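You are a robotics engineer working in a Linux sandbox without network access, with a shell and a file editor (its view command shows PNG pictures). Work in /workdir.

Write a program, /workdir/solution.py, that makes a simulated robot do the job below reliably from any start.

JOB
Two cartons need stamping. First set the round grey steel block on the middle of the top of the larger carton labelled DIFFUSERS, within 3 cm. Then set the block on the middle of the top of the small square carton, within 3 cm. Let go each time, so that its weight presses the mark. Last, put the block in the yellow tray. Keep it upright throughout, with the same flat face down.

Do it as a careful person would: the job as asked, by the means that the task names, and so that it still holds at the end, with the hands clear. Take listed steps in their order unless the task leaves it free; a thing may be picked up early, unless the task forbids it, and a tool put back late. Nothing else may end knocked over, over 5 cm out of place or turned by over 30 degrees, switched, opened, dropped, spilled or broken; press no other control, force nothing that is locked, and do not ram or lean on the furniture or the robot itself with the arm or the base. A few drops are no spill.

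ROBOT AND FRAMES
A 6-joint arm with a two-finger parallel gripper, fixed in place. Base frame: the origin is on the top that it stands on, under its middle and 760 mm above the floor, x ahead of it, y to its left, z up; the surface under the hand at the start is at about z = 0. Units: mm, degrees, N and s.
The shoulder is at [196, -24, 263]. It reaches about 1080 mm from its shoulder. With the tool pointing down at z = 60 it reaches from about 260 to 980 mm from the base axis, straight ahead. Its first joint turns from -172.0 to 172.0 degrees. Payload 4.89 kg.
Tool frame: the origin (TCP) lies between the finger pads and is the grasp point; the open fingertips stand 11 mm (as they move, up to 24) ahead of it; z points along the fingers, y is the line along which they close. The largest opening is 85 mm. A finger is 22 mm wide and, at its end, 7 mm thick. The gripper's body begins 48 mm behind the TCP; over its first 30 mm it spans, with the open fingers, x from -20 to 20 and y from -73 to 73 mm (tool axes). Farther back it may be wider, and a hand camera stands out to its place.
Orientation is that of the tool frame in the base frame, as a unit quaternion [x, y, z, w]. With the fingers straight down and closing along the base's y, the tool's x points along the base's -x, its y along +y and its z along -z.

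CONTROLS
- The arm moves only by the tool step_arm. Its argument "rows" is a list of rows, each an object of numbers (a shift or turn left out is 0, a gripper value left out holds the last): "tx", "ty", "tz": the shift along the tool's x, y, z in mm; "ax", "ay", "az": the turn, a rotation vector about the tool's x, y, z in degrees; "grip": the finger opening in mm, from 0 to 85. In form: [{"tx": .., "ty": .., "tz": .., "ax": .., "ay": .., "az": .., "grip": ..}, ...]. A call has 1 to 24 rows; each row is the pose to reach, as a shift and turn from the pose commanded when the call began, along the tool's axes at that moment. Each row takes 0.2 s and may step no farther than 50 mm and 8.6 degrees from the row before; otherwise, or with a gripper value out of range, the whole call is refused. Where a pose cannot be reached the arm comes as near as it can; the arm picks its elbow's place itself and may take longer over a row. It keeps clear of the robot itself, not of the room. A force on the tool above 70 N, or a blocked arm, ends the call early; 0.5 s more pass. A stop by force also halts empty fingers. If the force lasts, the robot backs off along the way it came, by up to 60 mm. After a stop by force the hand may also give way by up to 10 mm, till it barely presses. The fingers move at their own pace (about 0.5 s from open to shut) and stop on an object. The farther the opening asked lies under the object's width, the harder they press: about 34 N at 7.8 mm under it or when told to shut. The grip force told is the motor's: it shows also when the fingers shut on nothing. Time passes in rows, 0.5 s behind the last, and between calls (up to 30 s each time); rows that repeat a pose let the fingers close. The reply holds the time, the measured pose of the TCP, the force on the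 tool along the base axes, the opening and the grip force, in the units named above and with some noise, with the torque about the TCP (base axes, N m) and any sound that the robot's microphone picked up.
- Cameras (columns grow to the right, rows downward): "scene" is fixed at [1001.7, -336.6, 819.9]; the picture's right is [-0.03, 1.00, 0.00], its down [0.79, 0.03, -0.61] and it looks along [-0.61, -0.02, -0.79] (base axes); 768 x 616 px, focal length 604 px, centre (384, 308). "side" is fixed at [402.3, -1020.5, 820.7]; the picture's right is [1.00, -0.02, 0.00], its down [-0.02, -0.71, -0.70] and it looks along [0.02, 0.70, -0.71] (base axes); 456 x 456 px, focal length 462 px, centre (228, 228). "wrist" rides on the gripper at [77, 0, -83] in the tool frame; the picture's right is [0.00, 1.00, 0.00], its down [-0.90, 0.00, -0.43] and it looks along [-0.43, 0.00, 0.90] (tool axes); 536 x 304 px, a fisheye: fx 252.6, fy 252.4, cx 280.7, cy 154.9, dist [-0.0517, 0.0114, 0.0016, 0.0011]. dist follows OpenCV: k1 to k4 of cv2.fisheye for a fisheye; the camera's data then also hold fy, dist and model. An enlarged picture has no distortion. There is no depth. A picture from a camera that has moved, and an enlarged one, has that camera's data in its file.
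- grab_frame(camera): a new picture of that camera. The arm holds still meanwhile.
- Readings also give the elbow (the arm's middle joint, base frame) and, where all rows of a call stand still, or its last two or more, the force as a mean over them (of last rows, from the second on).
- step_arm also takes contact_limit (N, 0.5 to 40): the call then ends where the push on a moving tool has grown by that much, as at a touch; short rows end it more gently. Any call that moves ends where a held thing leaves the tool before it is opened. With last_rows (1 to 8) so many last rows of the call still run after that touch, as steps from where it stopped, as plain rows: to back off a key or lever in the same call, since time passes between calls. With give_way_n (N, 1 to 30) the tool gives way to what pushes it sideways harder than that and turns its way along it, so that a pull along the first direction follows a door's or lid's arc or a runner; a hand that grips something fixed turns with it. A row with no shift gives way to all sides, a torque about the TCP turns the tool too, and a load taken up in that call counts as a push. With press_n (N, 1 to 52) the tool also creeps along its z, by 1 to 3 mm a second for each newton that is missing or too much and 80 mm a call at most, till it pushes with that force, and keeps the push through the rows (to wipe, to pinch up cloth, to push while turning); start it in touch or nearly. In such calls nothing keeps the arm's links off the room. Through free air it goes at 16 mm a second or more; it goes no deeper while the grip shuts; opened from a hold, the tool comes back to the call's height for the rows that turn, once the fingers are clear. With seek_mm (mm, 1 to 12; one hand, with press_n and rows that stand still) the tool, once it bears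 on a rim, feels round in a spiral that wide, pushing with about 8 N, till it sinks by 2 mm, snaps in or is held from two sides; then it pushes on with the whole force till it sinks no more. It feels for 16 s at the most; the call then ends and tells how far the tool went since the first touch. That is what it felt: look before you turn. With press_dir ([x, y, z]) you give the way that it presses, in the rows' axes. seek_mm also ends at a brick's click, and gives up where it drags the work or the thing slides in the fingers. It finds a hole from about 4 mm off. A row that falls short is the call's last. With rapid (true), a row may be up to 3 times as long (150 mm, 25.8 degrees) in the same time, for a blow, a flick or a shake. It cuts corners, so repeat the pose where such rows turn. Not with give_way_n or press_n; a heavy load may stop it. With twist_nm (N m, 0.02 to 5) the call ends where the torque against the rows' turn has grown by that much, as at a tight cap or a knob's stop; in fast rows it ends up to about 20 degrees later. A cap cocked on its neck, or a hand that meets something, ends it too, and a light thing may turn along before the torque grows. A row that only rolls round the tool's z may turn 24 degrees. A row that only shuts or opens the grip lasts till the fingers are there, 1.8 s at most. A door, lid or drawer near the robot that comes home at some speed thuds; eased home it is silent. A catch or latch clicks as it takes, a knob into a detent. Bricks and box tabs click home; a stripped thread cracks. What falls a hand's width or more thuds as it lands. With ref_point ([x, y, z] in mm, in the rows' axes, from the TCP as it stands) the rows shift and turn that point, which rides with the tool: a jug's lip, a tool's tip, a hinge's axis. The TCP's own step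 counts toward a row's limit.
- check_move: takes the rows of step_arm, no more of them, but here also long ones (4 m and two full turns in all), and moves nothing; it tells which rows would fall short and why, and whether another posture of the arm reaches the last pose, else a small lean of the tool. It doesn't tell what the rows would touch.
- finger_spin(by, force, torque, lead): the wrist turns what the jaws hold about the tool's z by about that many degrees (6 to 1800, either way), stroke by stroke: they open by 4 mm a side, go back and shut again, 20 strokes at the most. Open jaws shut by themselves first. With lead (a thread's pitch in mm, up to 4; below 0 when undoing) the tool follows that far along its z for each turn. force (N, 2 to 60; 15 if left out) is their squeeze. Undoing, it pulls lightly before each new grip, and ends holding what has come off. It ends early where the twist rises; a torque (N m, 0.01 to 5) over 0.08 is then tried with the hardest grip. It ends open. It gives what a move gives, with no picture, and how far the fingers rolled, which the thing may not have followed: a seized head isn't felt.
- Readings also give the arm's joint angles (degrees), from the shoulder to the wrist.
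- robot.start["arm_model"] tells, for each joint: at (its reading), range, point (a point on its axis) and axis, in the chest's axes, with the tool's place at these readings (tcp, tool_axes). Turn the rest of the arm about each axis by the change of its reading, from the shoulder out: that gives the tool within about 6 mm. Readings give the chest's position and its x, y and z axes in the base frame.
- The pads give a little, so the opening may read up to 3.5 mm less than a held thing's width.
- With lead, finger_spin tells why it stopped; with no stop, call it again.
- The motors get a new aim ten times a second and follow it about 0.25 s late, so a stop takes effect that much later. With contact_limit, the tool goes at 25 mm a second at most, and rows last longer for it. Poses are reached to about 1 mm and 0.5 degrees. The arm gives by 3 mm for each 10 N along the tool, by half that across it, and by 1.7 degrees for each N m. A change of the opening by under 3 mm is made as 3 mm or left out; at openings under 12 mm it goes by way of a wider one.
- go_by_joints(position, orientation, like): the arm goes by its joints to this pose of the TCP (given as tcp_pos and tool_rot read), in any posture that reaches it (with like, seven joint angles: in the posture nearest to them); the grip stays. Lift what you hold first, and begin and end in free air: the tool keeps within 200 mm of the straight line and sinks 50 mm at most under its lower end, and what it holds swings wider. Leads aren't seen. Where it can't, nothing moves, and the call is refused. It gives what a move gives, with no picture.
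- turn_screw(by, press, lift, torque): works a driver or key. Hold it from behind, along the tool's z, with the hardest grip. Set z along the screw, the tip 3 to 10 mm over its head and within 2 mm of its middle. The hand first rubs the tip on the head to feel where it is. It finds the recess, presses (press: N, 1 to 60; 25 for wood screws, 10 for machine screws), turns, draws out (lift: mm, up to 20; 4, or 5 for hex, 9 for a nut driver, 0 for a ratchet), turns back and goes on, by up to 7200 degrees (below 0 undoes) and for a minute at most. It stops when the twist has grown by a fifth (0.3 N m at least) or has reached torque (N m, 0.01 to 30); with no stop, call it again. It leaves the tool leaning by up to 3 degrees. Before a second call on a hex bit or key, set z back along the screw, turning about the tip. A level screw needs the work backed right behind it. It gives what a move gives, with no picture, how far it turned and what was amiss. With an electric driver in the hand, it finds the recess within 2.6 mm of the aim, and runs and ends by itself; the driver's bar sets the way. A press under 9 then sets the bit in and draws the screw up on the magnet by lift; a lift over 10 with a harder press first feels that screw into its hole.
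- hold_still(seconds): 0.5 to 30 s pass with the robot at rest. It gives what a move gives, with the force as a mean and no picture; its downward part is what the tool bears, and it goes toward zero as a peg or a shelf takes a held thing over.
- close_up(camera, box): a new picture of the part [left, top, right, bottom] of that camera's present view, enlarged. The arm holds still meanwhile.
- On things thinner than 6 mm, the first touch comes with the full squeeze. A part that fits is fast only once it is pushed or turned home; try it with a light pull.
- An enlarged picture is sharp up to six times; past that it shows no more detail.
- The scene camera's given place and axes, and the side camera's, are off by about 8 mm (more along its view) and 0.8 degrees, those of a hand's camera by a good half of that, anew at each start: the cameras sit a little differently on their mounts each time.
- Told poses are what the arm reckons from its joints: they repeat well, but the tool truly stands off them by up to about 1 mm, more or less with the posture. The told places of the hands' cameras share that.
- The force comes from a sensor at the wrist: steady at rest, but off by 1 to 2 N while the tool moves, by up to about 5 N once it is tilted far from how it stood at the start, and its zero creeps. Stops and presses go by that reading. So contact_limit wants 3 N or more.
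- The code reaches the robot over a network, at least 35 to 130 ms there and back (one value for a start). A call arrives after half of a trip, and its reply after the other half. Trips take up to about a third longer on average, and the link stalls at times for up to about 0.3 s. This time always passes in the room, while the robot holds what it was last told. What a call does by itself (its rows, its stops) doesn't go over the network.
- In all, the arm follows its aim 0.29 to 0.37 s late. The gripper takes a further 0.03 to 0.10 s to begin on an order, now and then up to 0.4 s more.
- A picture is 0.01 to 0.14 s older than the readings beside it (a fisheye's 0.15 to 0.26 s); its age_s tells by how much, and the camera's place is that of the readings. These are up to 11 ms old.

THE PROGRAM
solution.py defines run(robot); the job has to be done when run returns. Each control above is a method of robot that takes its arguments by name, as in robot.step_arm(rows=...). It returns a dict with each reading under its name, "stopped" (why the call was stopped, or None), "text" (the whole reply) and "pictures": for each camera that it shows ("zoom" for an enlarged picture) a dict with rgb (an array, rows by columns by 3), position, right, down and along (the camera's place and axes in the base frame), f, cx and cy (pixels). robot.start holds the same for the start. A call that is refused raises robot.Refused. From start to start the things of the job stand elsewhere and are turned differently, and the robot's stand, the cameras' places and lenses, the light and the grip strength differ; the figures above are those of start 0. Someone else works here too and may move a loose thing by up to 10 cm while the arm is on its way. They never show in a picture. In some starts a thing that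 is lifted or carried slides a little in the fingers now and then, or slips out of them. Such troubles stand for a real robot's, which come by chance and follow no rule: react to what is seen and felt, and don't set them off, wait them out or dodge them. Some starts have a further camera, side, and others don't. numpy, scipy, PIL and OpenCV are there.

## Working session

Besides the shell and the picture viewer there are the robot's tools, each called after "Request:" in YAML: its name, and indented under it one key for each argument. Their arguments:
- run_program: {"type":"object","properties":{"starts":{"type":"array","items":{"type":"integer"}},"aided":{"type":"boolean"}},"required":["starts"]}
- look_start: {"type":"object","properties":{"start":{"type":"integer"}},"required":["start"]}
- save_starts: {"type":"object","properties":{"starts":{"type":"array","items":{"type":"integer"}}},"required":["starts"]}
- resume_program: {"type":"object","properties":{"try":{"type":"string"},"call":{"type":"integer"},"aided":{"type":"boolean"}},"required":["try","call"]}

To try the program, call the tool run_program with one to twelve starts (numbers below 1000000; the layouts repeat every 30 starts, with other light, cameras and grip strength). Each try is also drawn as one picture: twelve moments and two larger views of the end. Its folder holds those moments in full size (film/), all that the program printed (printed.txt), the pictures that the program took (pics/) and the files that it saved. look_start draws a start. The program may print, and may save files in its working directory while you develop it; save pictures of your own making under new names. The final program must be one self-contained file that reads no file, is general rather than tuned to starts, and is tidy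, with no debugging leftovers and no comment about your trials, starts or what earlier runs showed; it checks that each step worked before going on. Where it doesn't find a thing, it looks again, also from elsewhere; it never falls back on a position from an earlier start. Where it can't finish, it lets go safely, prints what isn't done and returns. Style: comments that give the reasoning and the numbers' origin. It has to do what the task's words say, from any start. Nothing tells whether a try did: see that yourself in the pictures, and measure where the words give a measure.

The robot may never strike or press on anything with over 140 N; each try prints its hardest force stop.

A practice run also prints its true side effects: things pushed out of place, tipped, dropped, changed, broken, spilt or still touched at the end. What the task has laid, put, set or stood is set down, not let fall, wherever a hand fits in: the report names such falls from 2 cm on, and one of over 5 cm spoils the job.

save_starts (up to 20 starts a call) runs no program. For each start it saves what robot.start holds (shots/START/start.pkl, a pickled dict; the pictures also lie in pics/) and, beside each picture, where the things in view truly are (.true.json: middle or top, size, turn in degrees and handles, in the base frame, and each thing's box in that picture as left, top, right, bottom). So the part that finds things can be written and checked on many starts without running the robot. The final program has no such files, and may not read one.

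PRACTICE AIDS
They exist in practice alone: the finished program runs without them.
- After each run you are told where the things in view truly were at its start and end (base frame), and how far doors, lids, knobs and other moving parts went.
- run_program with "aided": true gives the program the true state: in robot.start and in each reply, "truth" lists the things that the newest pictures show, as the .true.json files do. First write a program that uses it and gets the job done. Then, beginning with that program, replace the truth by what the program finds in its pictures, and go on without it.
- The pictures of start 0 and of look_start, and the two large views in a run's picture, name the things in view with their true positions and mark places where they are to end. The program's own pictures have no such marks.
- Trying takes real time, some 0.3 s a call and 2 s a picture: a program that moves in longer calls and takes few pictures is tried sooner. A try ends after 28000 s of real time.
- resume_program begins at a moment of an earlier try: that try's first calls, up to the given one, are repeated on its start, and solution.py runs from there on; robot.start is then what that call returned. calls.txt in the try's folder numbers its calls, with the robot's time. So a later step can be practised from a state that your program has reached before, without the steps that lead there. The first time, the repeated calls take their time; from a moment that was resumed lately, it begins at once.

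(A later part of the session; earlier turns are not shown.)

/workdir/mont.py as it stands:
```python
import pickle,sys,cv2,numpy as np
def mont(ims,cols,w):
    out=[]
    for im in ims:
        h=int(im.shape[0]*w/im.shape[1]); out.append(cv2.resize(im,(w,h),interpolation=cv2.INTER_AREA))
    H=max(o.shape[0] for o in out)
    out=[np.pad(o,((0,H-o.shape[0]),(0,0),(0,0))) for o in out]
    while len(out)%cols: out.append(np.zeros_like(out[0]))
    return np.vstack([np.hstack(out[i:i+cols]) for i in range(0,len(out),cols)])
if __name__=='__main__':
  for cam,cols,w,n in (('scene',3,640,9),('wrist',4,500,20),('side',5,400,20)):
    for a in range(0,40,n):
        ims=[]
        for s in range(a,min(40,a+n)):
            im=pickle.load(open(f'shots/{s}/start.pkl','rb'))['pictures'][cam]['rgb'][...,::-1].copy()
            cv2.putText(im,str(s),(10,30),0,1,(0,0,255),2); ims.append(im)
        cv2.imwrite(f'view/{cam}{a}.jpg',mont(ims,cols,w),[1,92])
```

```bash
cd /workdir && wc -l main.py && sed -n 1,330p main.py
```

```text
993 main.py
"""Stamp two cartons with the steel block, then put the block in the yellow tray.

The fixed cameras tell roughly where things are; the wrist camera measures them
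from above, just before the hand goes down and again after it has let go. The
block is carried low and watched on the way, and all ways down are made by touch.
Units: mm, degrees, N; positions in the base frame.
"""
import itertools
import math
from collections import namedtuple

import cv2
import numpy as np
from scipy.optimize import least_squares
from scipy.sparse import coo_matrix
from scipy.sparse.csgraph import dijkstra
from scipy.spatial import ConvexHull, KDTree
from scipy.spatial.transform import Rotation

# top and foot: length and width at the upper and lower end; seat: the height at
# which the block stands there; period: the turn after which the shape repeats.
Shape = namedtuple("Shape", "name colour top foot height seat period")
# score: share of the outline that shows as a colour edge; seen: share that is in sight.
Fit = namedtuple("Fit", "xy yaw score seen")
Block = namedtuple("Block", "xy seat score view")
# yaw: the way the wrist camera faces; lean: tilt about the closing line, top away from the camera.
Pose = namedtuple("Pose", "xyz yaw lean")
# offset: the block's middle beside the pads' middle, the way the camera faces; opening: before and after.
Grip = namedtuple("Grip", "yaw lean offset opening")

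# The things' own dimensions. The two cartons are told apart by them.
LARGE = Shape("large carton", "card", (200, 150), (200, 150), 110, 110, 180)
SMALL = Shape("small carton", "card", (130, 130), (130, 130), 60, 60, 90)
TRAY = Shape("yellow tray", "yellow", (140, 100), (128, 88), 28, 4, 180)
TARGETS = (LARGE, SMALL, TRAY)
BLOCK_RADIUS, BLOCK_HEIGHT = 28.5, 22.0
FACE_RADIUS = 27.3  # the block's bright top face, inside its chamfer

# The robot's own build: its first joint's axis and the plate that it is bolted to.
BASE_AXIS = np.array([60.0, 0.0])
PLATE = Shape("plate", None, (280, 355), (280, 355), 105, None, 180)
PLATE_FIT = Fit(np.array([0.0, -25.0]), 0.0, 1.0, 1.0)
ROOMY_RADIUS = 340  # closer to the axis, wrist and elbow come near the robot's body
ROW_TURN = 7.2      # a row may turn 8.6 degrees; the rest is for the arm's lag

TRAVEL_Z = 190   # here even a held block clears the large carton by over 50 mm
FREE_Z = 150     # down to here, the fingertips stay 25 mm above the tallest thing
GRIP_Z = 23      # TCP over the seat: the fingertips, 20 ahead when gripping, just clear it
PAUSE_Z = 45     # last look this far above the grip: the fingers still clear the block and the tray's rim
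OPENING = 76     # 9 mm of play on each side of the block, and the fingers still fit into the tray
CLEARANCE = 22   # under a carried block: more than it can slide, yet less than 50 mm to the tray's floor
CALM = 0.3       # danger below this means 8 mm or more between the block and any edge that could upset it
SLIDE_LIMIT = 5  # of the 19 mm by which the pads overlap the block; a slide is measured to 1.5 mm
TOLERANCE = 20   # the task allows 30 mm from the middle; 10 are kept for measuring error

# Scores from which a find is trusted, and lower ones that will do where the thing is
# expected anyway. Look-alikes (stool, label) stay below the former.
SHAPE_SURE, SHAPE_FAIR = 0.5, 0.35
BLOCK_SURE, BLOCK_FAIR = 0.8, 0.55


class Unfinished(Exception):
    """The job cannot go on."""


class Slipped(Exception):
    """The block has left the fingers."""


# ------------------------------------------------------------------- geometry

def ramp(value, zero, one):
    return np.clip((value - zero) / (one - zero), 0.0, 1.0)


def wrap(degrees):
    return (degrees + 180) % 360 - 180


def distance(a, b):
    return np.linalg.norm(np.subtract(a, b), axis=-1)


def heading(degrees):
    angle = np.radians(degrees)
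    return np.stack([np.cos(angle), np.sin(angle)], -1)


def bearing(points):
    """Direction of the points as seen from the first joint."""
    return np.degrees(np.arctan2(points[..., 1] - BASE_AXIS[1], points[..., 0] - BASE_AXIS[0]))


def at_height(xy, z):
    xy = np.asarray(xy, float)
    return np.concatenate([xy, np.full(xy.shape[:-1] + (1,), z)], -1)


def disc(centre, radius, step):
    """Grid points that fill a circle."""
    ticks = np.arange(-radius, radius + step / 2, step)
    points = np.stack(np.meshgrid(ticks, ticks), -1).reshape(-1, 2)
    return points[distance(points, 0) <= radius] + centre


def work_area(step):
    """Grid points within reach, leaving out the robot's foot and what lies behind it."""
    points = disc(BASE_AXIS, 1000, step)
    return points[(distance(points, BASE_AXIS) > 190) & (np.abs(bearing(points)) < 125)]


def lattice(xs, ys, zs):
    return np.array([[x, y, z] for x in xs for y in ys for z in zs], float)


def beyond_outline(shape, fit, xy):
    """How far the points lie outside the shape as seen from above; negative inside."""
    local = (xy - fit.xy) @ heading([fit.yaw, fit.yaw + 90]).T
    over = np.abs(local) - np.array(shape.top) / 2
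    return distance(np.maximum(over, 0), 0) + np.minimum(over.max(-1), 0)


def corners_of(shape, poses):
    """The eight corners (0-3 top, 4-7 foot) for each pose (x, y, yaw)."""
    signs = np.array([[1, 1], [-1, 1], [-1, -1], [1, -1]])
    local = np.concatenate([signs * shape.top, signs * shape.foot]) / 2
    along, across = heading(poses[:, 2])[:, None], heading(poses[:, 2] + 90)[:, None]
    corners = at_height(poses[:, None, :2] + local[:, :1] * along + local[:, 1:] * across, 0.0)
    corners[:, :4, 2] = shape.height
    return corners


def orientation(yaw, lean):
    return Rotation.from_euler("ZY", [yaw, 180 + lean], degrees=True)


# ------------------------------------------------------------------- pictures

class View:
    """A picture with its camera model and the colour maps that the finders use."""

    def __init__(self, picture):
        self.lens = picture
        self.eye = np.array(picture["position"], float)
        self.axes = np.array([picture["right"], picture["down"], picture["along"]], float)
        self.fisheye = picture.get("model") == "fisheye"
        # Logarithms make colour ratios independent of brightness; the 8 tames the grain in black.
        log = np.log(cv2.GaussianBlur(np.asarray(picture["rgb"], np.float32), (0, 0), 0.7) + 8)
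        light, red, warm = log.mean(2), log[..., 0] - log[..., 1], log[..., 0] - log[..., 2]
        self.visible = np.ones(light.shape, np.float32)
        if self.fisheye:
            border = cv2.morphologyEx((light < 2.7).astype(np.uint8), cv2.MORPH_OPEN, np.ones((5, 5)))
            self.visible[cv2.dilate(border, np.ones((7, 7))) > 0] = 0
        # Table, floor and walls are a bluish grey, so their median tells the exposure
        # and most of the colour cast.
        grey = (np.abs(warm) < 0.35) & (light > 3.8)
        if grey.any():
            light -= np.median(light[grey])
            red -= 0.7 * np.median(red[grey]) + 0.035
            warm -= 0.7 * np.median(warm[grey]) + 0.05
        self.light, self.warm = light, warm
        # Warmth: steel -0.08, table and walls under 0.15, card 0.6, tray over 0.8.
        # Hue: tray under 0.27, card 0.31 to 0.5, red things over 0.6.
        hue = red / np.maximum(warm, 0.05)
        self.colours = {
            "card": ramp(warm, 0.15, 0.4) * ramp(hue, 0.25, 0.31) * ramp(hue, 0.72, 0.6),
            "yellow": ramp(warm, 0.25, 0.65) * ramp(hue, 0.32, 0.26),
            "red": ramp(warm, 0.3, 0.5) * ramp(hue, 0.6, 0.72),
        }

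    def project(self, points):
        x, y, z = np.moveaxis((points - self.eye) @ self.axes.T, -1, 0)
        lens = self.lens
        if self.fisheye:
            off_axis = np.hypot(x, y) + 1e-9
            angle = np.minimum(np.arctan2(off_axis, z), 1.5)
            scale = angle * np.polyval([*lens["dist"][::-1], 1], angle ** 2) / off_axis
        else:
            scale = 1 / np.maximum(z, 1)
        return np.stack([lens["cx"] + lens["f"] * x * scale,
                         lens["cy"] + lens.get("fy", lens["f"]) * y * scale], -1)

    def sample(self, points, *images):
        """The images' values where the points appear; 0 outside the picture."""
        pixels = np.clip(self.project(points), -9, 9999).reshape(-1, 2).astype(np.float32)
        count = len(pixels)
        # cv2.remap takes fewer than 32768 columns, so the list is folded into rows.
        pixels = np.pad(pixels, ((0, -count % 1024), (0, 0))).reshape(-1, 1024, 2)
        return [cv2.remap(np.asarray(image, np.float32), pixels, None, cv2.INTER_LINEAR)
                .ravel()[:count].reshape(points.shape[:-1]) for image in images]

    def cover(self, corners):
        """Mask of the pixels that the convex body with these corners covers."""
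        # Points between the corners follow the fisheye's bending of straight edges.
        points = np.concatenate([(corners[:, None] * t + corners[None] * (1 - t)).reshape(-1, 3)
                                 for t in (0.1, 0.25, 0.5)])
        points = points[(points - self.eye) @ self.axes[2] > 1]
        mask = np.zeros(self.light.shape, np.uint8)
        if len(points):
            hull = cv2.convexHull(np.clip(self.project(points), -3000, 3000).astype(np.int32))
            cv2.fillConvexPoly(mask, hull, 1)
        return mask > 0

    def cover_shape(self, shape, fit):
        return self.cover(corners_of(shape, at_height([fit.xy], fit.yaw))[0])

    def hide_robot(self, position, rotation, width, holding):
        """Mark what fingers, held block and plate hide, with a few mm to spare."""
        inner, parts = width / 2, []
        for side in (-1, 1):
            parts.append(lattice((-15, 15), (side * (inner - 4), side * (inner + 16)), (-30, 24 - width / 10)))
            parts.append(lattice((-20, 20), (side * (inner - 6), side * (inner + 36)), (-60, -14)))
        if holding:
            ring = heading(np.arange(0, 360, 30)) * (BLOCK_RADIUS + 6)
            parts.append(np.concatenate([at_height(ring, -5), at_height(ring, 30)]))
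        for part in parts:
            self.visible[self.cover(position + rotation.apply(part))] = 0
        self.visible[self.cover(corners_of(PLATE, at_height([PLATE_FIT.xy], 0))[0, :4])] = 0


# ----------------------------------------------------- finding cartons and tray

# A box's edges as two corners and the two faces that meet there (0-3 sides, 4 top, 5 underside),
# and its faces as three corners in the order that gives an outward normal.
EDGES = np.array([(i, (i + 1) % 4, i, 4) for i in range(4)]
                 + [(4 + i, 4 + (i + 1) % 4, i, 5) for i in range(4)]
                 + [(i, 4 + i, (i - 1) % 4, i) for i in range(4)])
FACES = np.array([(i, 4 + i, (i + 1) % 4) for i in range(4)] + [(0, 1, 3), (4, 7, 5)])


def rate_poses(view, shape, poses, visible, gaps, per_edge):
    """Score and seen share of each pose (x, y, yaw).

    At the right pose the shape's colour lies just inside its silhouette and not
    just outside it (gaps: how many mm to either side), and it fills the top.
    """
    corners = corners_of(shape, poses)
    a, b, c = (corners[:, FACES[:, i]] for i in range(3))
    facing = (np.cross(b - a, c - a) * (view.eye - a)).sum(-1) > 0
    on_silhouette = facing[:, EDGES[:, 2]] != facing[:, EDGES[:, 3]]
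    start, end = corners[:, EDGES[:, 0]], corners[:, EDGES[:, 1]]
    outward = np.cross(end - start, start - view.eye)
    outward /= distance(outward, 0)[..., None] + 1e-9
    outward *= np.sign((outward * (start - corners.mean(1, keepdims=True))).sum(-1, keepdims=True))
    # An edge counts by its length as the camera sees it.
    weight = on_silhouette * distance(*((p - view.eye) / distance(p, view.eye)[..., None] for p in (start, end)))
    weight = (weight / (weight.sum(1, keepdims=True) + 1e-9))[..., None] / per_edge / len(gaps)
    points = start[:, :, None] + ((np.arange(per_edge) + 0.5) / per_edge)[:, None] * (end - start)[:, :, None]
    colour, score, seen = view.colours[shape.colour], 0, 0
    for gap in gaps:
        inside, inside_seen = view.sample(points - gap * outward[:, :, None], colour, visible)
        outside, outside_seen = view.sample(points + gap * outward[:, :, None], colour, visible)
        share = weight * inside_seen * outside_seen
        score = score + (share * (inside - outside)).sum((1, 2))
        seen = seen + share.sum((1, 2))
    # The top is probed towards its corners, since the block may stand in its middle.
    middle = corners[:, :4].mean(1, keepdims=True)
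    top = np.concatenate([middle + part * (corners[:, :4] - middle) for part in (0.55, 0.75)], 1)
    filled, top_seen = view.sample(top, colour, visible)
    return score - 0.5 * (top_seen * (1 - filled)).mean(1), seen


def find_shape(view, shape, spots, taken=None):
    """The best fit of the shape with its middle near one of the spots; taken masks pixels to leave out."""
    visible = view.visible if taken is None else view.visible * ~taken
    probes = at_height(spots[:, None] + heading(np.arange(0, 360, 45)) * (min(shape.top) / 2 - 12), shape.height)
    filled, seen = view.sample(probes, view.colours[shape.colour], visible)
    spots = spots[((filled * seen).sum(1) > 2) & (((1 - filled) * seen).sum(1) < 4.5)]
    if not len(spots):
        return None
    poses = np.concatenate([at_height(spots, yaw) for yaw in range(0, shape.period, 10)])
    rough = np.concatenate([rate_poses(view, shape, part, visible, (10,), 3)[0]
                            for part in np.array_split(poses, len(poses) // 4000 + 1)])
    # Climb from the three best separate places, in ever finer steps.
    moves, fits = lattice(*[(0, -1, 1)] * 3) * (1, 1, 0.6), []
    for _ in range(3):
        pose = poses[rough.argmax()]
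        rough[distance(poses[:, :2], pose[:2]) < 25] = -9
        for step in (6, 3, 1.5, 0.7):
            for _ in range(8):
                score, seen = rate_poses(view, shape, pose + moves * step, visible, (1.5, 4, 9), 8)
                best = score.argmax()
                pose = pose + moves[best] * step
                if best == 0:
                    break
        fits.append(Fit(pose[:2], pose[2], score[best], seen[best]))
    return best_of(fits)


def best_of(finds):
    return max((find for find in finds if find), key=lambda find: find.score, default=None)


# ------------------------------------------------------------ finding the block

def rim_contrast(view, spots, seat, radius, gap, spokes):
    """How clearly the top face's rim shows on each spoke (1 is clear), and whether it is in sight."""
    inner, outer = (view.sample(at_height(spots[:, None] + spokes * (radius + side), seat + BLOCK_HEIGHT),
                                view.light, view.warm, view.visible) for side in (-gap, gap))
    # The face is lighter than the block's side and shadow, and greyer than card or tray.
    return np.maximum((inner[0] - outer[0]) / 0.2, (outer[1] - inner[1]) / 0.35), inner[2] * outer[2]


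def measure_block(view, seat, spot):
    """Fit a circle to the rim near the spot, and rate how much it looks like the block's face."""
    pixel = distance(at_height(spot, seat + BLOCK_HEIGHT), view.eye) / view.lens["f"]
    gap = max(1.5, 1.5 * pixel)
    spokes = heading(np.arange(0, 360, 7.5))
    system = at_height(spokes, 1.0)
    radius = FACE_RADIUS
    for span in (5, 3, 2):
        radii = radius + np.linspace(-span, span, 25)
        contrast, seen = rim_contrast(view, np.tile(spot, (25, 1)), seat, radii[:, None, None], gap, spokes)
        contrast = contrast * (seen.min(0) > 0.9)
        excess = radii[contrast.argmax(0)] - FACE_RADIUS
        weight = strength = np.clip(contrast.max(0), 0, 1)
        # Reweighting drops the spokes that caught a stain instead of the rim.
        for _ in range(5):
            fit = np.linalg.solve(system.T @ (system * weight[:, None]) + 0.3 * np.eye(3),
                                  system.T @ (weight * excess))
            weight = strength / (1 + ((system @ fit - excess) / (0.5 * gap)) ** 2)
        spot, radius = spot + fit[:2], FACE_RADIUS + np.clip(fit[2], -5, 5)
    contrast, seen = rim_contrast(view, spot[None], seat, radius, gap, spokes)
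    light, warm, face_seen = view.sample(at_height(disc(spot, radius - 6, 2), seat + BLOCK_HEIGHT),
                                         view.light, view.warm, view.visible)
    light, warm = light[face_seen > 0.9], warm[face_seen > 0.9]
    if len(light) < 20:
        return Block(spot, seat, 0.0, view)
    # The face is grey, no darker than the table and mottled (spread 0.05 to 0.2): not plain
    # like the table, not black on white like a label. Its size confirms the seat's height.
```

```bash
cd /workdir && sed -n 330,680p main.py
```

```text
    # like the table, not black on white like a label. Its size confirms the seat's height.
    likeness = (ramp(np.abs(warm + 0.08).mean(), 0.26, 0.12) * ramp(np.median(light), -0.7, -0.35)
                * ramp(light.std(), 0.02, 0.05) * ramp(light.std(), 0.36, 0.22)
                * ramp(abs(radius - FACE_RADIUS), 5, 2.5))
    # Round it lies mostly what it stands on: unlike a patch of label, or a gap between dark robot parts.
    light, warm, ground_seen = view.sample(at_height(spot + spokes * 45, seat), view.light, view.warm, view.visible)
    ground = (light > -1.0) & (warm < 0.25) if seat == 0 else warm > 0.2
    likeness *= ramp((ground * ground_seen).sum() / (ground_seen.sum() + 1), 0.2, 0.45)
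    return Block(spot, seat, (np.clip(contrast, -0.5, 1) * seen).mean() * likeness, view)


def find_block(view, seat, spots):
    """The best candidate for a block that stands at this height near one of the spots."""
    if len(spots):
        warm, seen = view.sample(at_height(spots, seat + BLOCK_HEIGHT), view.warm, view.visible)
        spots = spots[(seen > 0.5) & (np.abs(warm + 0.08) < 0.3)]
    if not len(spots):
        return None
    rough = []
    for part in np.array_split(spots, len(spots) // 20000 + 1):
        contrast, seen = rim_contrast(view, part, seat, FACE_RADIUS, 4.0, heading(np.arange(0, 360, 22.5)))
        rough.append((np.clip(contrast, -0.5, 1) * seen).mean(1))
    rough, finds = np.concatenate(rough), []
    for _ in range(10):
        spot = spots[rough.argmax()]
        rough[distance(spots, spot) < 10] = -9
        finds.append(measure_block(view, seat, spot))
    return best_of(finds)


def face_points(block, turn=0):
    """A grid on the block's top face, well inside its rim."""
    return at_height(block.xy + disc(0, 18, 1) @ heading([turn, turn + 90]), block.seat + BLOCK_HEIGHT)


def stains(view, points):
    """The steel's pattern, without the broad shading, which changes as it moves under the lamps."""
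    return view.sample(points, view.light - cv2.GaussianBlur(view.light, (0, 0), 8))[0]


def turned_over(before, after):
    """Whether two clear sightings of the block show different faces."""
    turns = np.array([face_points(after, turn) for turn in range(0, 360, 4)])
    matches = np.corrcoef(stains(before.view, face_points(before)), stains(after.view, turns))[0, 1:]
    # At the right turn a face correlates with itself by over 0.85, with another by about 0.5.
    return min(before.score, after.score) > BLOCK_SURE and matches.max() < 0.6


class Hold:
    """Measures how far the block has slid down in the fingers, by the stains on its face."""

    def __init__(self, arm, view, block):
        self.face = arm.rotation.inv().apply(face_points(block) - arm.position)
        self.stains = stains(view, face_points(block))
        self.slide = 0.0

    def update(self, arm, view):
        slides = np.arange(-2, 20, 0.5)
        faces = arm.position + arm.rotation.apply(self.face) - slides[:, None, None] * (0, 0, 1)
        self.slide = slides[np.corrcoef(self.stains, stains(view, faces))[0, 1:].argmax()]


def fit_mount(sightings):
    """The wrist camera's error on its mount, from sightings (eye, tool rotation, block) of one spot.

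    The error turns with the hand and the block does not, which separates the two.
    Returns the shift and the turn in the tool frame, and the disagreement left in mm.
    """
    def scatter(error):
        places = []
        for eye, tool, block in sightings:
            top = at_height(block.xy, block.seat + BLOCK_HEIGHT)
            ray = (tool * Rotation.from_rotvec(error[3:], degrees=True) * tool.inv()).apply(top - eye)
            origin = eye + tool.apply(error[:3])
            places.append((origin + ray * (top[2] - origin[2]) / ray[2])[:2])
        return places - np.mean(places, 0)

    # A sighting is good to about 0.4 mm; the mount is stated to be off by some 4 mm and 0.4 degrees.
    error = least_squares(lambda e: np.r_[scatter(e).ravel() / 0.4, e[:3] / 4, e[3:] / 0.4], np.zeros(6)).x
    return error[:3], Rotation.from_rotvec(error[3:], degrees=True), distance(scatter(error), 0).max()


# --------------------------------------------------------------------- the arm

def paced(xyz, yaw, lean, step, turn):
    """Poses along a finely drawn way, at most step mm (for all axes, or for each) and turn degrees apart."""
    effort = np.maximum(distance(np.diff(xyz, axis=0) / step, 0), np.hypot(np.diff(yaw), np.diff(lean)) / turn)
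    effort = np.r_[0, np.cumsum(effort + 1e-9)]
    marks = np.linspace(0, effort[-1], math.ceil(effort[-1]) + 1)[1:]
    table = np.stack([np.interp(marks, effort, column) for column in (*xyz.T, yaw, lean)], 1)
    return [Pose(row[:3], row[3], row[4]) for row in table]


def yaws_along(points, progress, start, goal):
    """Turning relative to the arm's bearing keeps the last joint away from its ends."""
    around = bearing(points)
    return around + np.interp(progress, progress[[0, -1]], wrap(np.array([start.yaw, goal.yaw]) - around[[0, -1]]))


def path(start, goal, step, turn, arc=False):
    """Poses from start to goal; straight, or round the first joint."""
    t = np.linspace(0, 1, 401)
    xyz = start.xyz + t[:, None] * (goal.xyz - start.xyz)
    around, radius = bearing(xyz), distance(xyz[:, :2], BASE_AXIS)
    if arc:
        around, radius = (np.interp(t, (0, 1), values[[0, -1]]) for values in (around, radius))
    # Even a straight way keeps off the robot's body.
    radius = np.maximum(radius, np.interp(t, (0, 1), np.minimum(radius[[0, -1]], ROOMY_RADIUS)))
    xyz[:, :2] = BASE_AXIS + heading(around) * radius[:, None]
    return paced(xyz, yaws_along(xyz, t, start, goal), np.interp(t, (0, 1), (start.lean, goal.lean)), step, turn)


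def safest_route(start, goal, danger):
    """Points under 25 mm apart from start to goal; 30 mm of detour are worth 1 mm in danger."""
    spots = np.vstack([start, goal, disc((start + goal) / 2, distance(start, goal) / 2 + 200, 10)])
    a, b = KDTree(spots).query_pairs(25, output_type="ndarray").T
    rate = 1 + 30 * danger(spots)
    links = coo_matrix(((distance(spots[a], spots[b]) + 0.01) * (rate[a] + rate[b]), (a, b)), (len(spots),) * 2)
    onward, route = dijkstra(links, directed=False, indices=1, return_predecessors=True)[1], [0]
    while route[-1] != 1:
        route.append(onward[route[-1]])
    return spots[route]


def swung(pose, towards):
    """The pose turned about the first joint till it has the other pose's bearing."""
    xy = BASE_AXIS + heading(bearing(towards.xyz)) * distance(pose.xyz[:2], BASE_AXIS)
    return Pose(at_height(xy, pose.xyz[2]), pose.yaw + bearing(towards.xyz) - bearing(pose.xyz), pose.lean)


def raised(pose, z):
    return pose._replace(xyz=at_height(pose.xyz[:2], z))


class Arm:
    """Moves to poses in the base frame, and the grip."""

    def __init__(self, robot):
        self.robot = robot
        self.holding = False
        self.read(robot.start)

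    def read(self, reply):
        self.position = np.array(reply["tcp_pos"], float)
        self.rotation = Rotation.from_quat(reply["tool_rot"])
        self.width = reply["width"]
        if self.holding and not self.spans_block():
            self.holding = False
            raise Slipped

    def spans_block(self):
        # The opening reads up to 3.5 mm less than the block's 57 mm.
        return 52 < self.width < 60

    @property
    def pose(self):
        x, y, _ = self.rotation.apply([0, 1, 0])
        lean = math.degrees(math.asin(self.rotation.apply([1, 0, 0])[2]))
        return Pose(self.position, math.degrees(math.atan2(-x, y)), lean)

    def rows(self, poses):
        back = self.rotation.inv()
        return [dict(zip(("tx", "ty", "tz", "ax", "ay", "az"),
                         back.apply(pose.xyz - self.position).tolist()
                         + (back * orientation(pose.yaw, pose.lean)).as_rotvec(degrees=True).tolist()))
                for pose in poses]

    def follow(self, poses, **guard):
        """True if the last pose was reached with no stop."""
        for first in range(0, len(poses), 24):
            part = poses[first:first + 24]
            reply = self.robot.step_arm(rows=self.rows(part), **guard)
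            self.read(reply)
            if reply["stopped"] or distance(self.position, part[-1].xyz) > 6:
                return False
        return True

    def move(self, goal, step=35, **guard):
        # A held block goes straight, so that it stays over the table.
        return self.follow(path(self.pose, goal, step, ROW_TURN, arc=not self.holding), **guard)

    def rise(self, z=TRAVEL_Z):
        """Straight up, if the hand is lower than z."""
        return self.position[2] > z - 5 or self.move(raised(self.pose, z), step=25)

    def travel(self, goal):
        """Up, then across. Where the post beside the arm is in the way, it swings and reaches in turn."""
        if not self.rise(min(TRAVEL_Z, goal.xyz[2])):
            return False
        ways = [goal], [swung(self.pose, goal), goal], [swung(goal, self.pose), goal]
        # With no way free, the arm comes as near as it can.
        way = next((way for way in ways if self.can_follow(way)), ways[0])
        return all(self.move(stop) for stop in way)

    def lower(self, goal):
        """Down to the goal: briskly while above all things, then ready to stop at a touch."""
        if goal.xyz[2] < FREE_Z < self.position[2] - 20 and not self.holding:
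            self.move(raised(goal, FREE_Z), step=25)
        return self.move(goal, step=10, contact_limit=6)

    def can_follow(self, stops):
        poses = [pose for start, goal in zip([self.pose] + stops, stops)
                 for pose in path(start, goal, 120, 40, arc=not self.holding)]
        return "short" not in self.robot.check_move(rows=self.rows(poses[-24:]))["text"]

    def can_reach(self, goal):
        """Whether the arm can come down on this pose from the travel height."""
        return self.can_follow([raised(goal, TRAVEL_Z), goal])

    def open(self, width=OPENING):
        self.holding = False
        if abs(self.width - width) > 3:
            self.read(self.robot.step_arm(rows=[{"grip": width}]))

    def close(self):
        self.read(self.robot.step_arm(rows=[{"grip": 0}]))
        self.holding = self.spans_block()
        return self.holding


# ------------------------------------------------------------ choosing the grip

def grip_pose(xy, seat, grip):
    """The pose for this grip on a block that stands there."""
    # The pads bear on the block 10 mm ahead of the TCP; leaning dips a corner of the 22 mm wide finger.
    height = seat + GRIP_Z - 10 + 11 * abs(math.sin(math.radians(grip.lean)))
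    pads = at_height(xy - grip.offset * heading(grip.yaw), height)
    return Pose(pads - orientation(grip.yaw, grip.lean).apply([0, 0, 10]), grip.yaw, grip.lean)


def hand_points(pose, opening):
    """Low-hanging points of the hand in this pose."""
    # The fingertips count along their whole stroke, so that no wall gets pinched with the block.
    stroke = np.linspace(BLOCK_RADIUS, opening / 2 + 8, 4)
    return pose.xyz + orientation(pose.yaw, pose.lean).apply(np.concatenate([
        lattice((-11, 0, 11), np.r_[-stroke, stroke], (18,)),
        lattice((-15, 15), (-opening / 2 - 35, -40, 40, opening / 2 + 35), (-28,)),  # finger links
        lattice((-58, -38, 38), (-22, 22), (-75,)),                                  # body
        lattice((60, 100), (-18, 18), (-72,)),                                       # camera
    ]))


def carried_points(pose, grip):
    """The same with the lower rim of the block in the hand."""
    rim = pose.xyz[:2] + grip.offset * heading(pose.yaw) + heading(np.arange(0, 360, 30)) * BLOCK_RADIUS
    return np.concatenate([hand_points(pose, grip.opening), at_height(rim, pose.xyz[2] - GRIP_Z)])


def crowding(points, obstacles, clutter):
    """0 if the points have 30 mm of room all round; 1 for each thing that they touch, and more for cutting in."""
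    gaps = []
    for shape, fit in obstacles:
        sideways = beyond_outline(shape, fit, points[:, :2])
        if shape is TRAY:
            # Only its sloping wall, the outer 8 mm, is in the way; to reach across it is worst.
            inside = beyond_outline(shape, fit, points[points[:, 2] < shape.height, :2]) < -4
            gaps.append(-10 if inside.any() and not inside.all() else 30)
            sideways = np.abs(sideways + 4) - 4
        gaps.append(np.maximum(sideways, points[:, 2] - shape.height).min())
    if len(clutter):
        sideways = distance(points[:, None, :2], clutter).min(1) - 3
        gaps.append(np.maximum(sideways, points[:, 2] - TRAY.height).min())
    return sum((max(30 - gap, 0) / 30) ** 3 for gap in gaps)


def awkwardness(grip):
    """On the scale of crowding: what must be gained in room to depart from the plain grip."""
    return abs(grip.lean) / 40 + abs(grip.offset) / 40 + (OPENING - grip.opening) / 40


# A block that has come to lie by a wall or in the tray's corner needs a narrower or an offset
# grip. At 12 mm of offset the pads' edges still hold it across its diameter.
GRIPS = [Grip(None, lean, offset, opening) for lean in (0, 12, -12, 24, -24)
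         for offset, opening in ((0, OPENING), (0, 66), (12, 66), (-12, 66))]


# --------------------------------------------------------------------- the job

class Job:
    def __init__(self, robot):
        self.robot = robot
        self.arm = Arm(robot)
        self.fixed_cameras = [name for name in robot.start["pictures"] if name != "wrist"]
        self.mount = None   # the wrist camera's shift and turn, once measured
        self.view = None    # the latest wrist picture
        self.fits = {}      # where cartons and tray were last seen
        self.strays = np.empty((0, 2))  # spots covered by other things
        self.block = None   # where the block last stood
        self.grip = None    # how it was picked up there
        self.hold = None    # how it sits in the fingers since
        self.fallen = None  # how it looked before it first fell
        self.todo = list(TARGETS)

    # Looking

    def look(self):
        """Take a wrist picture, and bring up to date what it shows."""
        arm = self.arm
        view = View(self.robot.grab_frame(camera="wrist")["pictures"]["wrist"])
        view.hide_robot(arm.position, arm.rotation, arm.width, arm.holding)
        if self.mount:
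            shift, turn = self.mount
            view.eye = view.eye + arm.rotation.apply(shift)
            view.axes = (arm.rotation * turn * arm.rotation.inv()).apply(view.axes)
        self.view = view
        if arm.holding and self.hold:
            self.hold.update(arm, view)
        for shape, fit in self.fits.items():
            # A thing may have been moved by 100 mm, and a fixed camera may be off by 40.
            fit = self.shape_in(view, shape, disc(fit.xy, 140, 10))
            if fit and fit.score > SHAPE_SURE and fit.score > 0.7 * fit.seen:
                self.fits[shape] = fit
        return view

    def shape_in(self, view, shape, spots=None):
        # The small carton's outline would partly fit into a corner of the large one.
        taken = view.cover_shape(LARGE, self.fits[LARGE]) if shape is SMALL and LARGE in self.fits else None
        return find_shape(view, shape, work_area(12) if spots is None else spots, taken)

    def block_in(self, view):
        """The block, wherever it stands: on a carton, in the tray or on the table."""
        spots = work_area(4)
        on_table, finds = np.ones(len(spots), bool), []
        for shape, fit in self.fits.items():
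            beyond = beyond_outline(shape, fit, spots)
            finds.append(find_block(view, shape.seat, spots[beyond < (-10 if shape is TRAY else 15)]))
            on_table &= beyond > -10
        return best_of(finds + [find_block(view, 0, spots[on_table])])

    def clutter_round(self, xy):
        """Whatever is coloured on the grey table is in the way, known or not."""
        spots = disc(xy, 90, 4)
        warm, seen = self.view.sample(at_height(spots, 12), self.view.warm, self.view.visible)
        return spots[(warm > 0.35) & (seen > 0.5)]

    def look_from_above(self, xy, z, turn=0):
        """A wrist picture from over this place, or from as near to it as the arm comes with ease."""
        around = bearing(xy)
        xy = BASE_AXIS + heading(around) * np.clip(distance(xy, BASE_AXIS), ROOMY_RADIUS, 880)
        lean = self.grip.lean if self.arm.holding else 0
        self.arm.travel(Pose(at_height(xy, z), around + turn, lean))
        view, spots = self.look(), disc(xy, 320, 5)
        red, seen = view.sample(at_height(spots, 12), view.colours["red"], view.visible)
        self.strays = np.vstack([self.strays, spots[red * seen > 0.8]])
        return view

    def fixed_views(self):
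        return (View(self.robot.grab_frame(camera=name)["pictures"][name]) for name in self.fixed_cameras)

    def search_views(self):
        """Pictures from ever other places: the fixed cameras, and the wrist on a sweep over the table."""
```

```bash
cd /workdir && sed -n 680,1010p main.py
```

```text
        """Pictures from ever other places: the fixed cameras, and the wrist on a sweep over the table."""
        yield from self.fixed_views()
        middle = bearing(np.mean([fit.xy for fit in self.fits.values()] or [self.arm.position[:2]], 0))
        for radius, turn in ((480, 0), (480, 45), (720, 25), (720, -25), (480, -45), (380, 0)):
            yield self.look_from_above(BASE_AXIS + heading(np.clip(middle + turn, -105, 105)) * radius, 300)
            # With the arm in a new place, the fixed cameras see what it has hidden.
            yield from self.fixed_views()

    def locate(self, name, finder, last, z, sure, fair):
        """Find a thing and measure it from straight above, beginning where it was last seen."""
        hints = (hint for hint in map(finder, self.search_views()) if hint and hint.score > sure)
        second_best = None
        for find in itertools.chain([last] if last else [], hints):
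            for turn in (0, 0, 50):
                aim, find = find.xy, finder(self.look_from_above(find.xy, z, turn))
                if not find or find.score < fair:
                    break
                if find.score > sure and distance(find.xy, aim) < 45:
                    return find
            else:
                # Fair in three pictures: it will do if the search brings nothing better.
                second_best = best_of([second_best, find])
        if not second_best:
            raise Unfinished(f"the {name} was not found")
        return second_best

    def locate_shape(self, shape):
        self.fits[shape] = self.locate(shape.name, lambda view: self.shape_in(view, shape), self.fits.get(shape),
                                       max(TRAVEL_Z, shape.height + 120), SHAPE_SURE, SHAPE_FAIR)

    def locate_block(self):
        z = 220 + (self.block.seat / 2 if self.block else 0)
        self.block = self.locate("block", self.block_in, self.block, z, BLOCK_SURE, BLOCK_FAIR)

    def survey(self):
        """Rough first places, from the fixed cameras."""
        views = [View(self.robot.start["pictures"][name]) for name in self.fixed_cameras]
        for shape in TARGETS:
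            fit = best_of(self.shape_in(view, shape) for view in views)
            if fit and fit.score > SHAPE_SURE:
                self.fits[shape] = fit
        block = best_of(self.block_in(view) for view in views)
        self.block = block if block and block.score > BLOCK_FAIR else None

    def calibrate(self):
        """Measure the wrist camera's mount on the block: uncorrected, it may aim at the pads' edges."""
        for _ in range(3):
            self.locate_block()
            block, sightings = self.block, []
            for turn, z in ((0, 220), (-60, 260), (-60, FREE_Z), (60, FREE_Z), (60, 260)):
                view = self.look_from_above(block.xy, z + block.seat, turn)
                find = find_block(view, block.seat, disc(block.xy, 24, 3))
                if find and find.score > BLOCK_SURE:
                    sightings.append((view.eye, self.arm.rotation, find))
            if len(sightings) >= 4:
                shift, turn, left = fit_mount(sightings)
                # More disagreement than this means that the block was moved meanwhile.
                if left < 1.5:
                    self.mount = shift, turn
                    return
        print("The wrist camera could not be calibrated; its told place is used.")

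    # Planning

    def obstacles(self, seat=0):
        """All that stands round a block at this height; a carton under it doesn't count."""
        return [(PLATE, PLATE_FIT)] + [(shape, fit) for shape, fit in self.fits.items()
                                       if shape is TRAY or shape.seat != seat]

    def plan(self, xy, seat, grips, clutter=(), avoid=()):
        """These grips, turned every way that the arm reaches at this place; those with the most room first."""
        rated = []
        # The last joint allows these turns from the arm's bearing at any radius.
        for grip, turn in itertools.product(grips, range(-160, 131, 10)):
            grip = grip._replace(yaw=bearing(xy) + turn)
            points = hand_points(grip_pose(xy, seat, grip), grip.opening)
            cost = crowding(points, self.obstacles(seat), clutter) + awkwardness(grip) + abs(turn) / 2000
            rated.append((cost + sum(abs(wrap(grip.yaw - yaw)) < 25 for yaw in avoid), grip))
        return (grip for _, grip in sorted(rated) if self.arm.can_reach(grip_pose(xy, seat, grip)))

    def plan_placing(self, shape, grip):
        """The pose for setting the block on the shape; only the yaw can change while it is held."""
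        xy = self.fits[shape].xy
        grip = next(self.plan(xy, shape.seat, [grip]), None)
        return grip and grip_pose(xy, shape.seat, grip)

    def plan_picking(self, shape, avoid):
        """A grip on the block that also serves to set it on the shape.

        The hand leans only where it must, and only about the closing line: the pads
        stay vertical, and the block stays upright as long as the lean is kept.
        """
        block, serves = self.block, {}
        clutter = self.clutter_round(block.xy) if block.seat == 0 else ()
        for grip in self.plan(block.xy, block.seat, GRIPS, clutter, avoid):
            kind = grip._replace(yaw=None)
            if kind not in serves:
                serves[kind] = self.plan_placing(shape, grip) is not None
            if serves[kind]:
                return grip
        raise Unfinished(f"the arm cannot take the block from where it is to the {shape.name}")

    def danger(self, xy):
        """0 where a block that slipped out would land flat; 1 where it would tumble off an edge or a thing."""
        # An edge upsets the block while its middle is between 5 mm inside and one radius outside.
        gaps = [np.abs(beyond_outline(shape, fit, xy) - 12) - 17 for shape, fit in self.obstacles()]
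        if len(self.strays):
            gaps.append(KDTree(self.strays).query(xy)[0] - BLOCK_RADIUS)
        # It fades with the gap: errors are within 10 mm, and a falling block flies on by up to 40.
        tumbling = np.interp(np.min(gaps, 0), (0, 10, 40), (1, 0.15, 0))
        # The table's outline isn't known, but it takes in all that stands on it.
        feet = [corners_of(shape, at_height([fit.xy], fit.yaw))[0, 4:, :2] for shape, fit in self.fits.items()]
        sides = ConvexHull(np.vstack([*feet, (0, 0), disc(self.block.xy, BLOCK_RADIUS, 8)])).equations
        off_table = (at_height(xy, 1.0) @ sides.T).max(1)
        cramped = ROOMY_RADIUS - distance(xy, BASE_AXIS)
        return tumbling + np.maximum(off_table / 15, 0) + np.maximum(cramped / 80, 0)

    def low_way(self, goal):
        """Poses from here to over the goal: round other things, and no higher than needed, so that a fall is short."""
        here = self.arm.pose
        route = safest_route(here.xyz[:2], goal.xyz[:2], self.danger)
        steps = np.r_[0, distance(route[1:], route[:-1]) + 1e-6]
        # Turning slows the hand, so it is done away from the edges.
        yaws = yaws_along(route, np.cumsum(steps * np.where(self.danger(route) < CALM, 1, 0.01)), here, goal)
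        # Unknown things on the table are taken to be no taller than the tray.
        heights = np.full(len(route), TRAY.height + CLEARANCE + GRIP_Z, float)
        for index, (xy, yaw) in enumerate(zip(route, yaws)):
            points = carried_points(Pose(at_height(xy, 0), yaw, here.lean), self.grip)
            for shape, fit in self.obstacles():
                # 45 mm to the side cover the spacing of the points, cut corners and the error of the fit.
                over = points[beyond_outline(shape, fit, points[:, :2]) < 45]
                heights[index] = np.max(shape.height + CLEARANCE - over[:, 2], initial=heights[index])
        # Steps in height become ramps.
        heights[0], gone = max(heights[0], here.xyz[2]), np.cumsum(steps)
        heights = (heights - 1.25 * np.abs(gone[:, None] - gone)).max(1)
        xyz = np.column_stack([route, heights])
        # Level stretches go at nearly the 50 mm that a row allows: the least time over edges.
        return [raised(here, heights[0])] + paced(xyz, yaws, np.full(len(xyz), here.lean), (46, 46, 25), ROW_TURN)

    # Picking

    def block_near(self, play):
        """Where the block is now, or None if it is seen to have moved by over play mm."""
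        block = self.block
        find = find_block(self.look(), block.seat, disc(block.xy, 120, 3))
        if find and find.score > BLOCK_SURE:
            return find if distance(find.xy, block.xy) < play else None
        # From close by or in the hand's shadow it shows poorly, and a poor fit may be 20 mm off.
        # Then touch and grip width will tell.
        return None if find and find.score > BLOCK_FAIR and distance(find.xy, block.xy) > play + 20 else block

    def pick(self, shape):
        """Take the block, which has just been located, for setting it on the shape."""
        arm, avoid, self.hold = self.arm, [], None
        for attempt in range(6):
            if attempt:
                self.locate_block()
            grip = self.plan_picking(shape, avoid)
            pose = grip_pose(self.block.xy, self.block.seat, grip)
            arm.open(grip.opening)
            if not (arm.travel(raised(pose, TRAVEL_Z)) and arm.lower(raised(pose, pose.xyz[2] + PAUSE_Z))):
                avoid.append(grip.yaw)
                continue
            # The play grows, lest a steady difference between two views be taken for a move for ever.
            play = 7 + 2 * attempt
            block = self.block_near(play)
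            if not block:
                continue
            self.block = block
            if not arm.lower(grip_pose(block.xy, block.seat, grip)):
                avoid.append(grip.yaw)
                continue
            if not self.block_near(play):
                continue
            if arm.close():
                self.grip, self.hold = grip, Hold(arm, self.look(), block)
                return
            arm.open(grip.opening)
            avoid.append(grip.yaw)
        raise Unfinished("the block could not be gripped")

    # Carrying and setting down

    def touch_down(self, pose):
        """Lower the held block till it bears. True if it does so at the pose's height, not on something else."""
        arm, z = self.arm, pose.xyz[2]
        # The block weighs 4.3 N, so a push of 5 means that it stands. Short rows make the touch gentle.
        if arm.lower(raised(pose, z + self.hold.slide + 10)):
            arm.move(raised(pose, z - 10), step=2.5, contact_limit=5)
        self.look()
        return -7 < arm.position[2] - z < self.hold.slide + 7

    def let_go(self, seat, opening):
        self.arm.open(opening)
        self.block = self.block._replace(xy=self.arm.position[:2], seat=seat)

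    def set_aside(self):
        """Set the block down right here if the table is bare, with 20 mm of room round hand and block."""
        here = self.arm.pose
        pose = raised(here, grip_pose(here.xyz[:2], 0, self.grip).xyz[2])
        points = carried_points(pose, self.grip)
        if crowding(points, self.obstacles(), self.clutter_round(here.xyz[:2])) < 0.04 and self.touch_down(pose):
            self.let_go(0, self.grip.opening)
        return not self.arm.holding

    def carry(self, goal):
        """Bring the block over the goal, with looks at it on the way. False if it did not get there."""
        while True:
            way = self.low_way(goal)
            # It pauses for a look after some 150 mm, but never over an edge or next to one.
            calm = self.danger(np.array([pose.xyz[:2] for pose in way])) < CALM
            pause = next((i for i in range(3, len(way) - 2) if calm[i - 1:i + 2].all()), len(way) - 1)
            # The last pose comes twice, so that the hand is at rest in the picture.
            if not (self.arm.rise(way[0].xyz[2]) and self.arm.follow(way[1:pause + 1] + [way[pause]])):
                return False
            self.look()
            if pause == len(way) - 1:
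                return True
            if self.hold.slide > SLIDE_LIMIT and self.set_aside():
                print("The block slid in the fingers; it was set down for a new grip.")
                return False

    def stays_put(self, shape, fit):
        """Whether the latest picture shows the shape as fitted, and not elsewhere."""
        # In its place 0.8 or more of the outline in sight matches; 25 mm beside it, about half.
        score, seen = rate_poses(self.view, shape, at_height([fit.xy], fit.yaw), self.view.visible, (9, 15), 8)
        return score[0] > 0.55 * seen[0] and distance(self.fits[shape].xy, fit.xy) < TOLERANCE

    def place(self, shape):
        """Set the held block on the shape's middle and let go. False if it had to be set down elsewhere."""
        for attempt in range(4):
            if attempt:
                self.locate_shape(shape)
            fit, pose = self.fits[shape], self.plan_placing(shape, self.grip)
            if not pose:
                break
            if (self.carry(pose) and self.stays_put(shape, fit)
                    and self.touch_down(pose) and self.stays_put(shape, fit)):
                self.let_go(shape.seat, OPENING)
                return True
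            if not self.arm.holding:
                return False
        self.put_back()
        return False

    def put_back(self):
        """Set the held block down where it came from, by touch, and let go."""
        arm, pose = self.arm, grip_pose(self.block.xy, self.block.seat, self.grip)
        arm.travel(raised(pose, TRAVEL_Z))
        if not self.touch_down(pose) and arm.position[2] < pose.xyz[2]:
            # What it stood on is gone: feel on down to the table.
            arm.move(raised(arm.pose, GRIP_Z - 8), step=4, contact_limit=5)
        self.let_go(self.block.seat, self.grip.opening)

    # The steps in their order

    def rests_on(self, shape):
        """Whether the block, just located, stands free where the task wants it."""
        block, fit = self.block, self.fits[shape]
        if block.seat != shape.seat:
            return False
        if shape is TRAY:
            return beyond_outline(shape, fit, block.xy) < -BLOCK_RADIUS
        return distance(block.xy, fit.xy) < TOLERANCE

    def deliver(self, shape):
        """Measure the shape while no block hides it, set the block on it, and check the result from above."""
        self.locate_shape(shape)
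        self.locate_block()
        for _ in range(15):
            before = self.block
            try:
                self.pick(shape)
                placed = self.place(shape)
            except Slipped:
                print("The block slipped out of the fingers.")
                placed, self.fallen = False, self.fallen or before
                self.arm.rise()
                self.let_go(self.block.seat, OPENING)
            self.locate_block()
            if self.fallen and turned_over(self.fallen, self.block):
                raise Unfinished("the block has fallen on its other face")
            if placed and self.rests_on(shape):
                return
        raise Unfinished(f"the block could not be set on the {shape.name}")

    def work(self):
        self.survey()
        self.arm.open()
        self.calibrate()
        # Carrying low needs the true places of all that may be in the way.
        for shape in TARGETS:
            self.locate_shape(shape)
        while self.todo:
            self.deliver(self.todo[0])
            print(f"The block was set down and let go: {self.todo.pop(0).name}.")

    def withdraw(self):
        """Leave the hand empty and clear of everything."""
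        try:
            if self.arm.holding:
                self.put_back()
        except Slipped:
            print("The block slipped out of the fingers.")
        self.arm.rise()


def run(robot):
    job = Job(robot)
    try:
        job.work()
    except (Unfinished, robot.Refused) as trouble:
        print(f"Stopped: {trouble}. Not done: {', '.join(shape.name for shape in job.todo)}.")
    job.withdraw()
```

```bash
cd /workdir && cp main.py main_v5.py && cp main.py solution.py && python -m pyflakes solution.py 2>/dev/null; awk 'length>120{print FILENAME": "FNR": "length}' solution.py; grep -n "open(" solution.py | grep -v "arm.open\|def open"; python -c "import solution; print('ok')"; cat verify.py; ls runs
```

```text
ok
# usage: verify.py run  "start Lx Ly Sx Sy" ...   (true carton middles from the run report)
import sys,glob,json,numpy as np,cv2
from main import *
from mont import mont
ims=[]
for spec in sys.argv[2:]:
    n,*v=spec.split(); v=np.array(v,float).reshape(-1,2); d=f'runs/{sys.argv[1]}_start{n}'
    times={int(l.split()[0]):float(l.split()[1]) for l in open(d+'/calls.txt') if l[0].isdigit()}
    out=[]
    for name,seat,xy in (('large',110,v[0]),('small',60,v[1])):
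        for f in sorted(glob.glob(d+'/pics/*_wrist.json')):
            p=json.load(open(f)); eye=np.array(p['position'])
            if eye[2]<seat+230 or distance(eye[:2],xy)>160: continue
            bgr=cv2.imread(f[:-4]+'png'); p['rgb']=bgr[...,::-1]; view=View(p)
            b=find_block(view,seat,disc(xy,60,3))
            if b and b.score>0.8:
                k=int(f.split('/')[-1][:3]); off=distance(b.xy,xy); out.append(f'{name} {off:.1f} mm at {times.get(k-1)} s')
                big=cv2.resize(bgr,None,fx=2,fy=2,interpolation=cv2.INTER_CUBIC)
                ring=view.project(at_height(xy+heading(np.arange(0,360,10))*30,seat+22))*2
                cv2.polylines(big,[ring.astype(np.int32)],True,(0,255,0),1)
                c=(view.project(at_height(b.xy,seat+22))*2).astype(int); cv2.drawMarker(big,tuple(map(int,c)),(0,0,255),0,10,1)
                big=np.pad(big,((300,300),(300,300),(0,0))); crop=big[c[1]+300-220:c[1]+300+220,c[0]+300-250:c[0]+300+250].copy()
                cv2.putText(crop,f'{n} {name} {off:.0f}mm',(8,30),0,.9,(255,0,0),2); ims.append(crop); break
        else: out.append(name+' NOT SEEN')
    print(n,'; '.join(out))
cv2.imwrite('view/verify.jpg',mont(ims,6 if len(ims)>20 else 4 if len(ims)<20 else 5,300),[1,92])
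003_start0
004_start1
004_start11
004_start12
004_start15
004_start19
004_start21
004_start23
004_start25
004_start26
004_start4
004_start6
004_start7
005_start6
006_start21
006_start26
006_start6
007_start31
007_start36
007_start37
007_start41
007_start42
007_start45
007_start49
007_start51
007_start52
007_start53
007_start55
007_start56
008_start53
009_start53
010_start53
011_start53
012_start41
012_start51
012_start53
012_start55
013_start31
013_start34
013_start36
013_start42
013_start45
013_start52
014_start66
014_start67
014_start72
014_start79
014_start82
014_start83
014_start85
014_start86
015_start1020
015_start1021
015_start1022
015_start1023
015_start1024
015_start1025
015_start1026
015_start1027
015_start1028
015_start1029
016_start1030
016_start1031
016_start1032
016_start1033
016_start1034
016_start1035
016_start1036
016_start1037
016_start1038
016_start1039
017_start1040
017_start1041
017_start1042
017_start1043
017_start1044
017_start1045
017_start1046
017_start1047
017_start1048
017_start1049
018_start1031
018_start1036
018_start1037
018_start1042
019_start1020
019_start1021
019_start1029
019_start1035
019_start1038
019_start1040
019_start1044
019_start1047
019_start1049
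020_start1022
020_start1025
020_start1026
020_start1027
020_start1028
020_start1031
020_start1036
020_start1037
020_start1039
020_start1041
020_start1042
020_start1043
```

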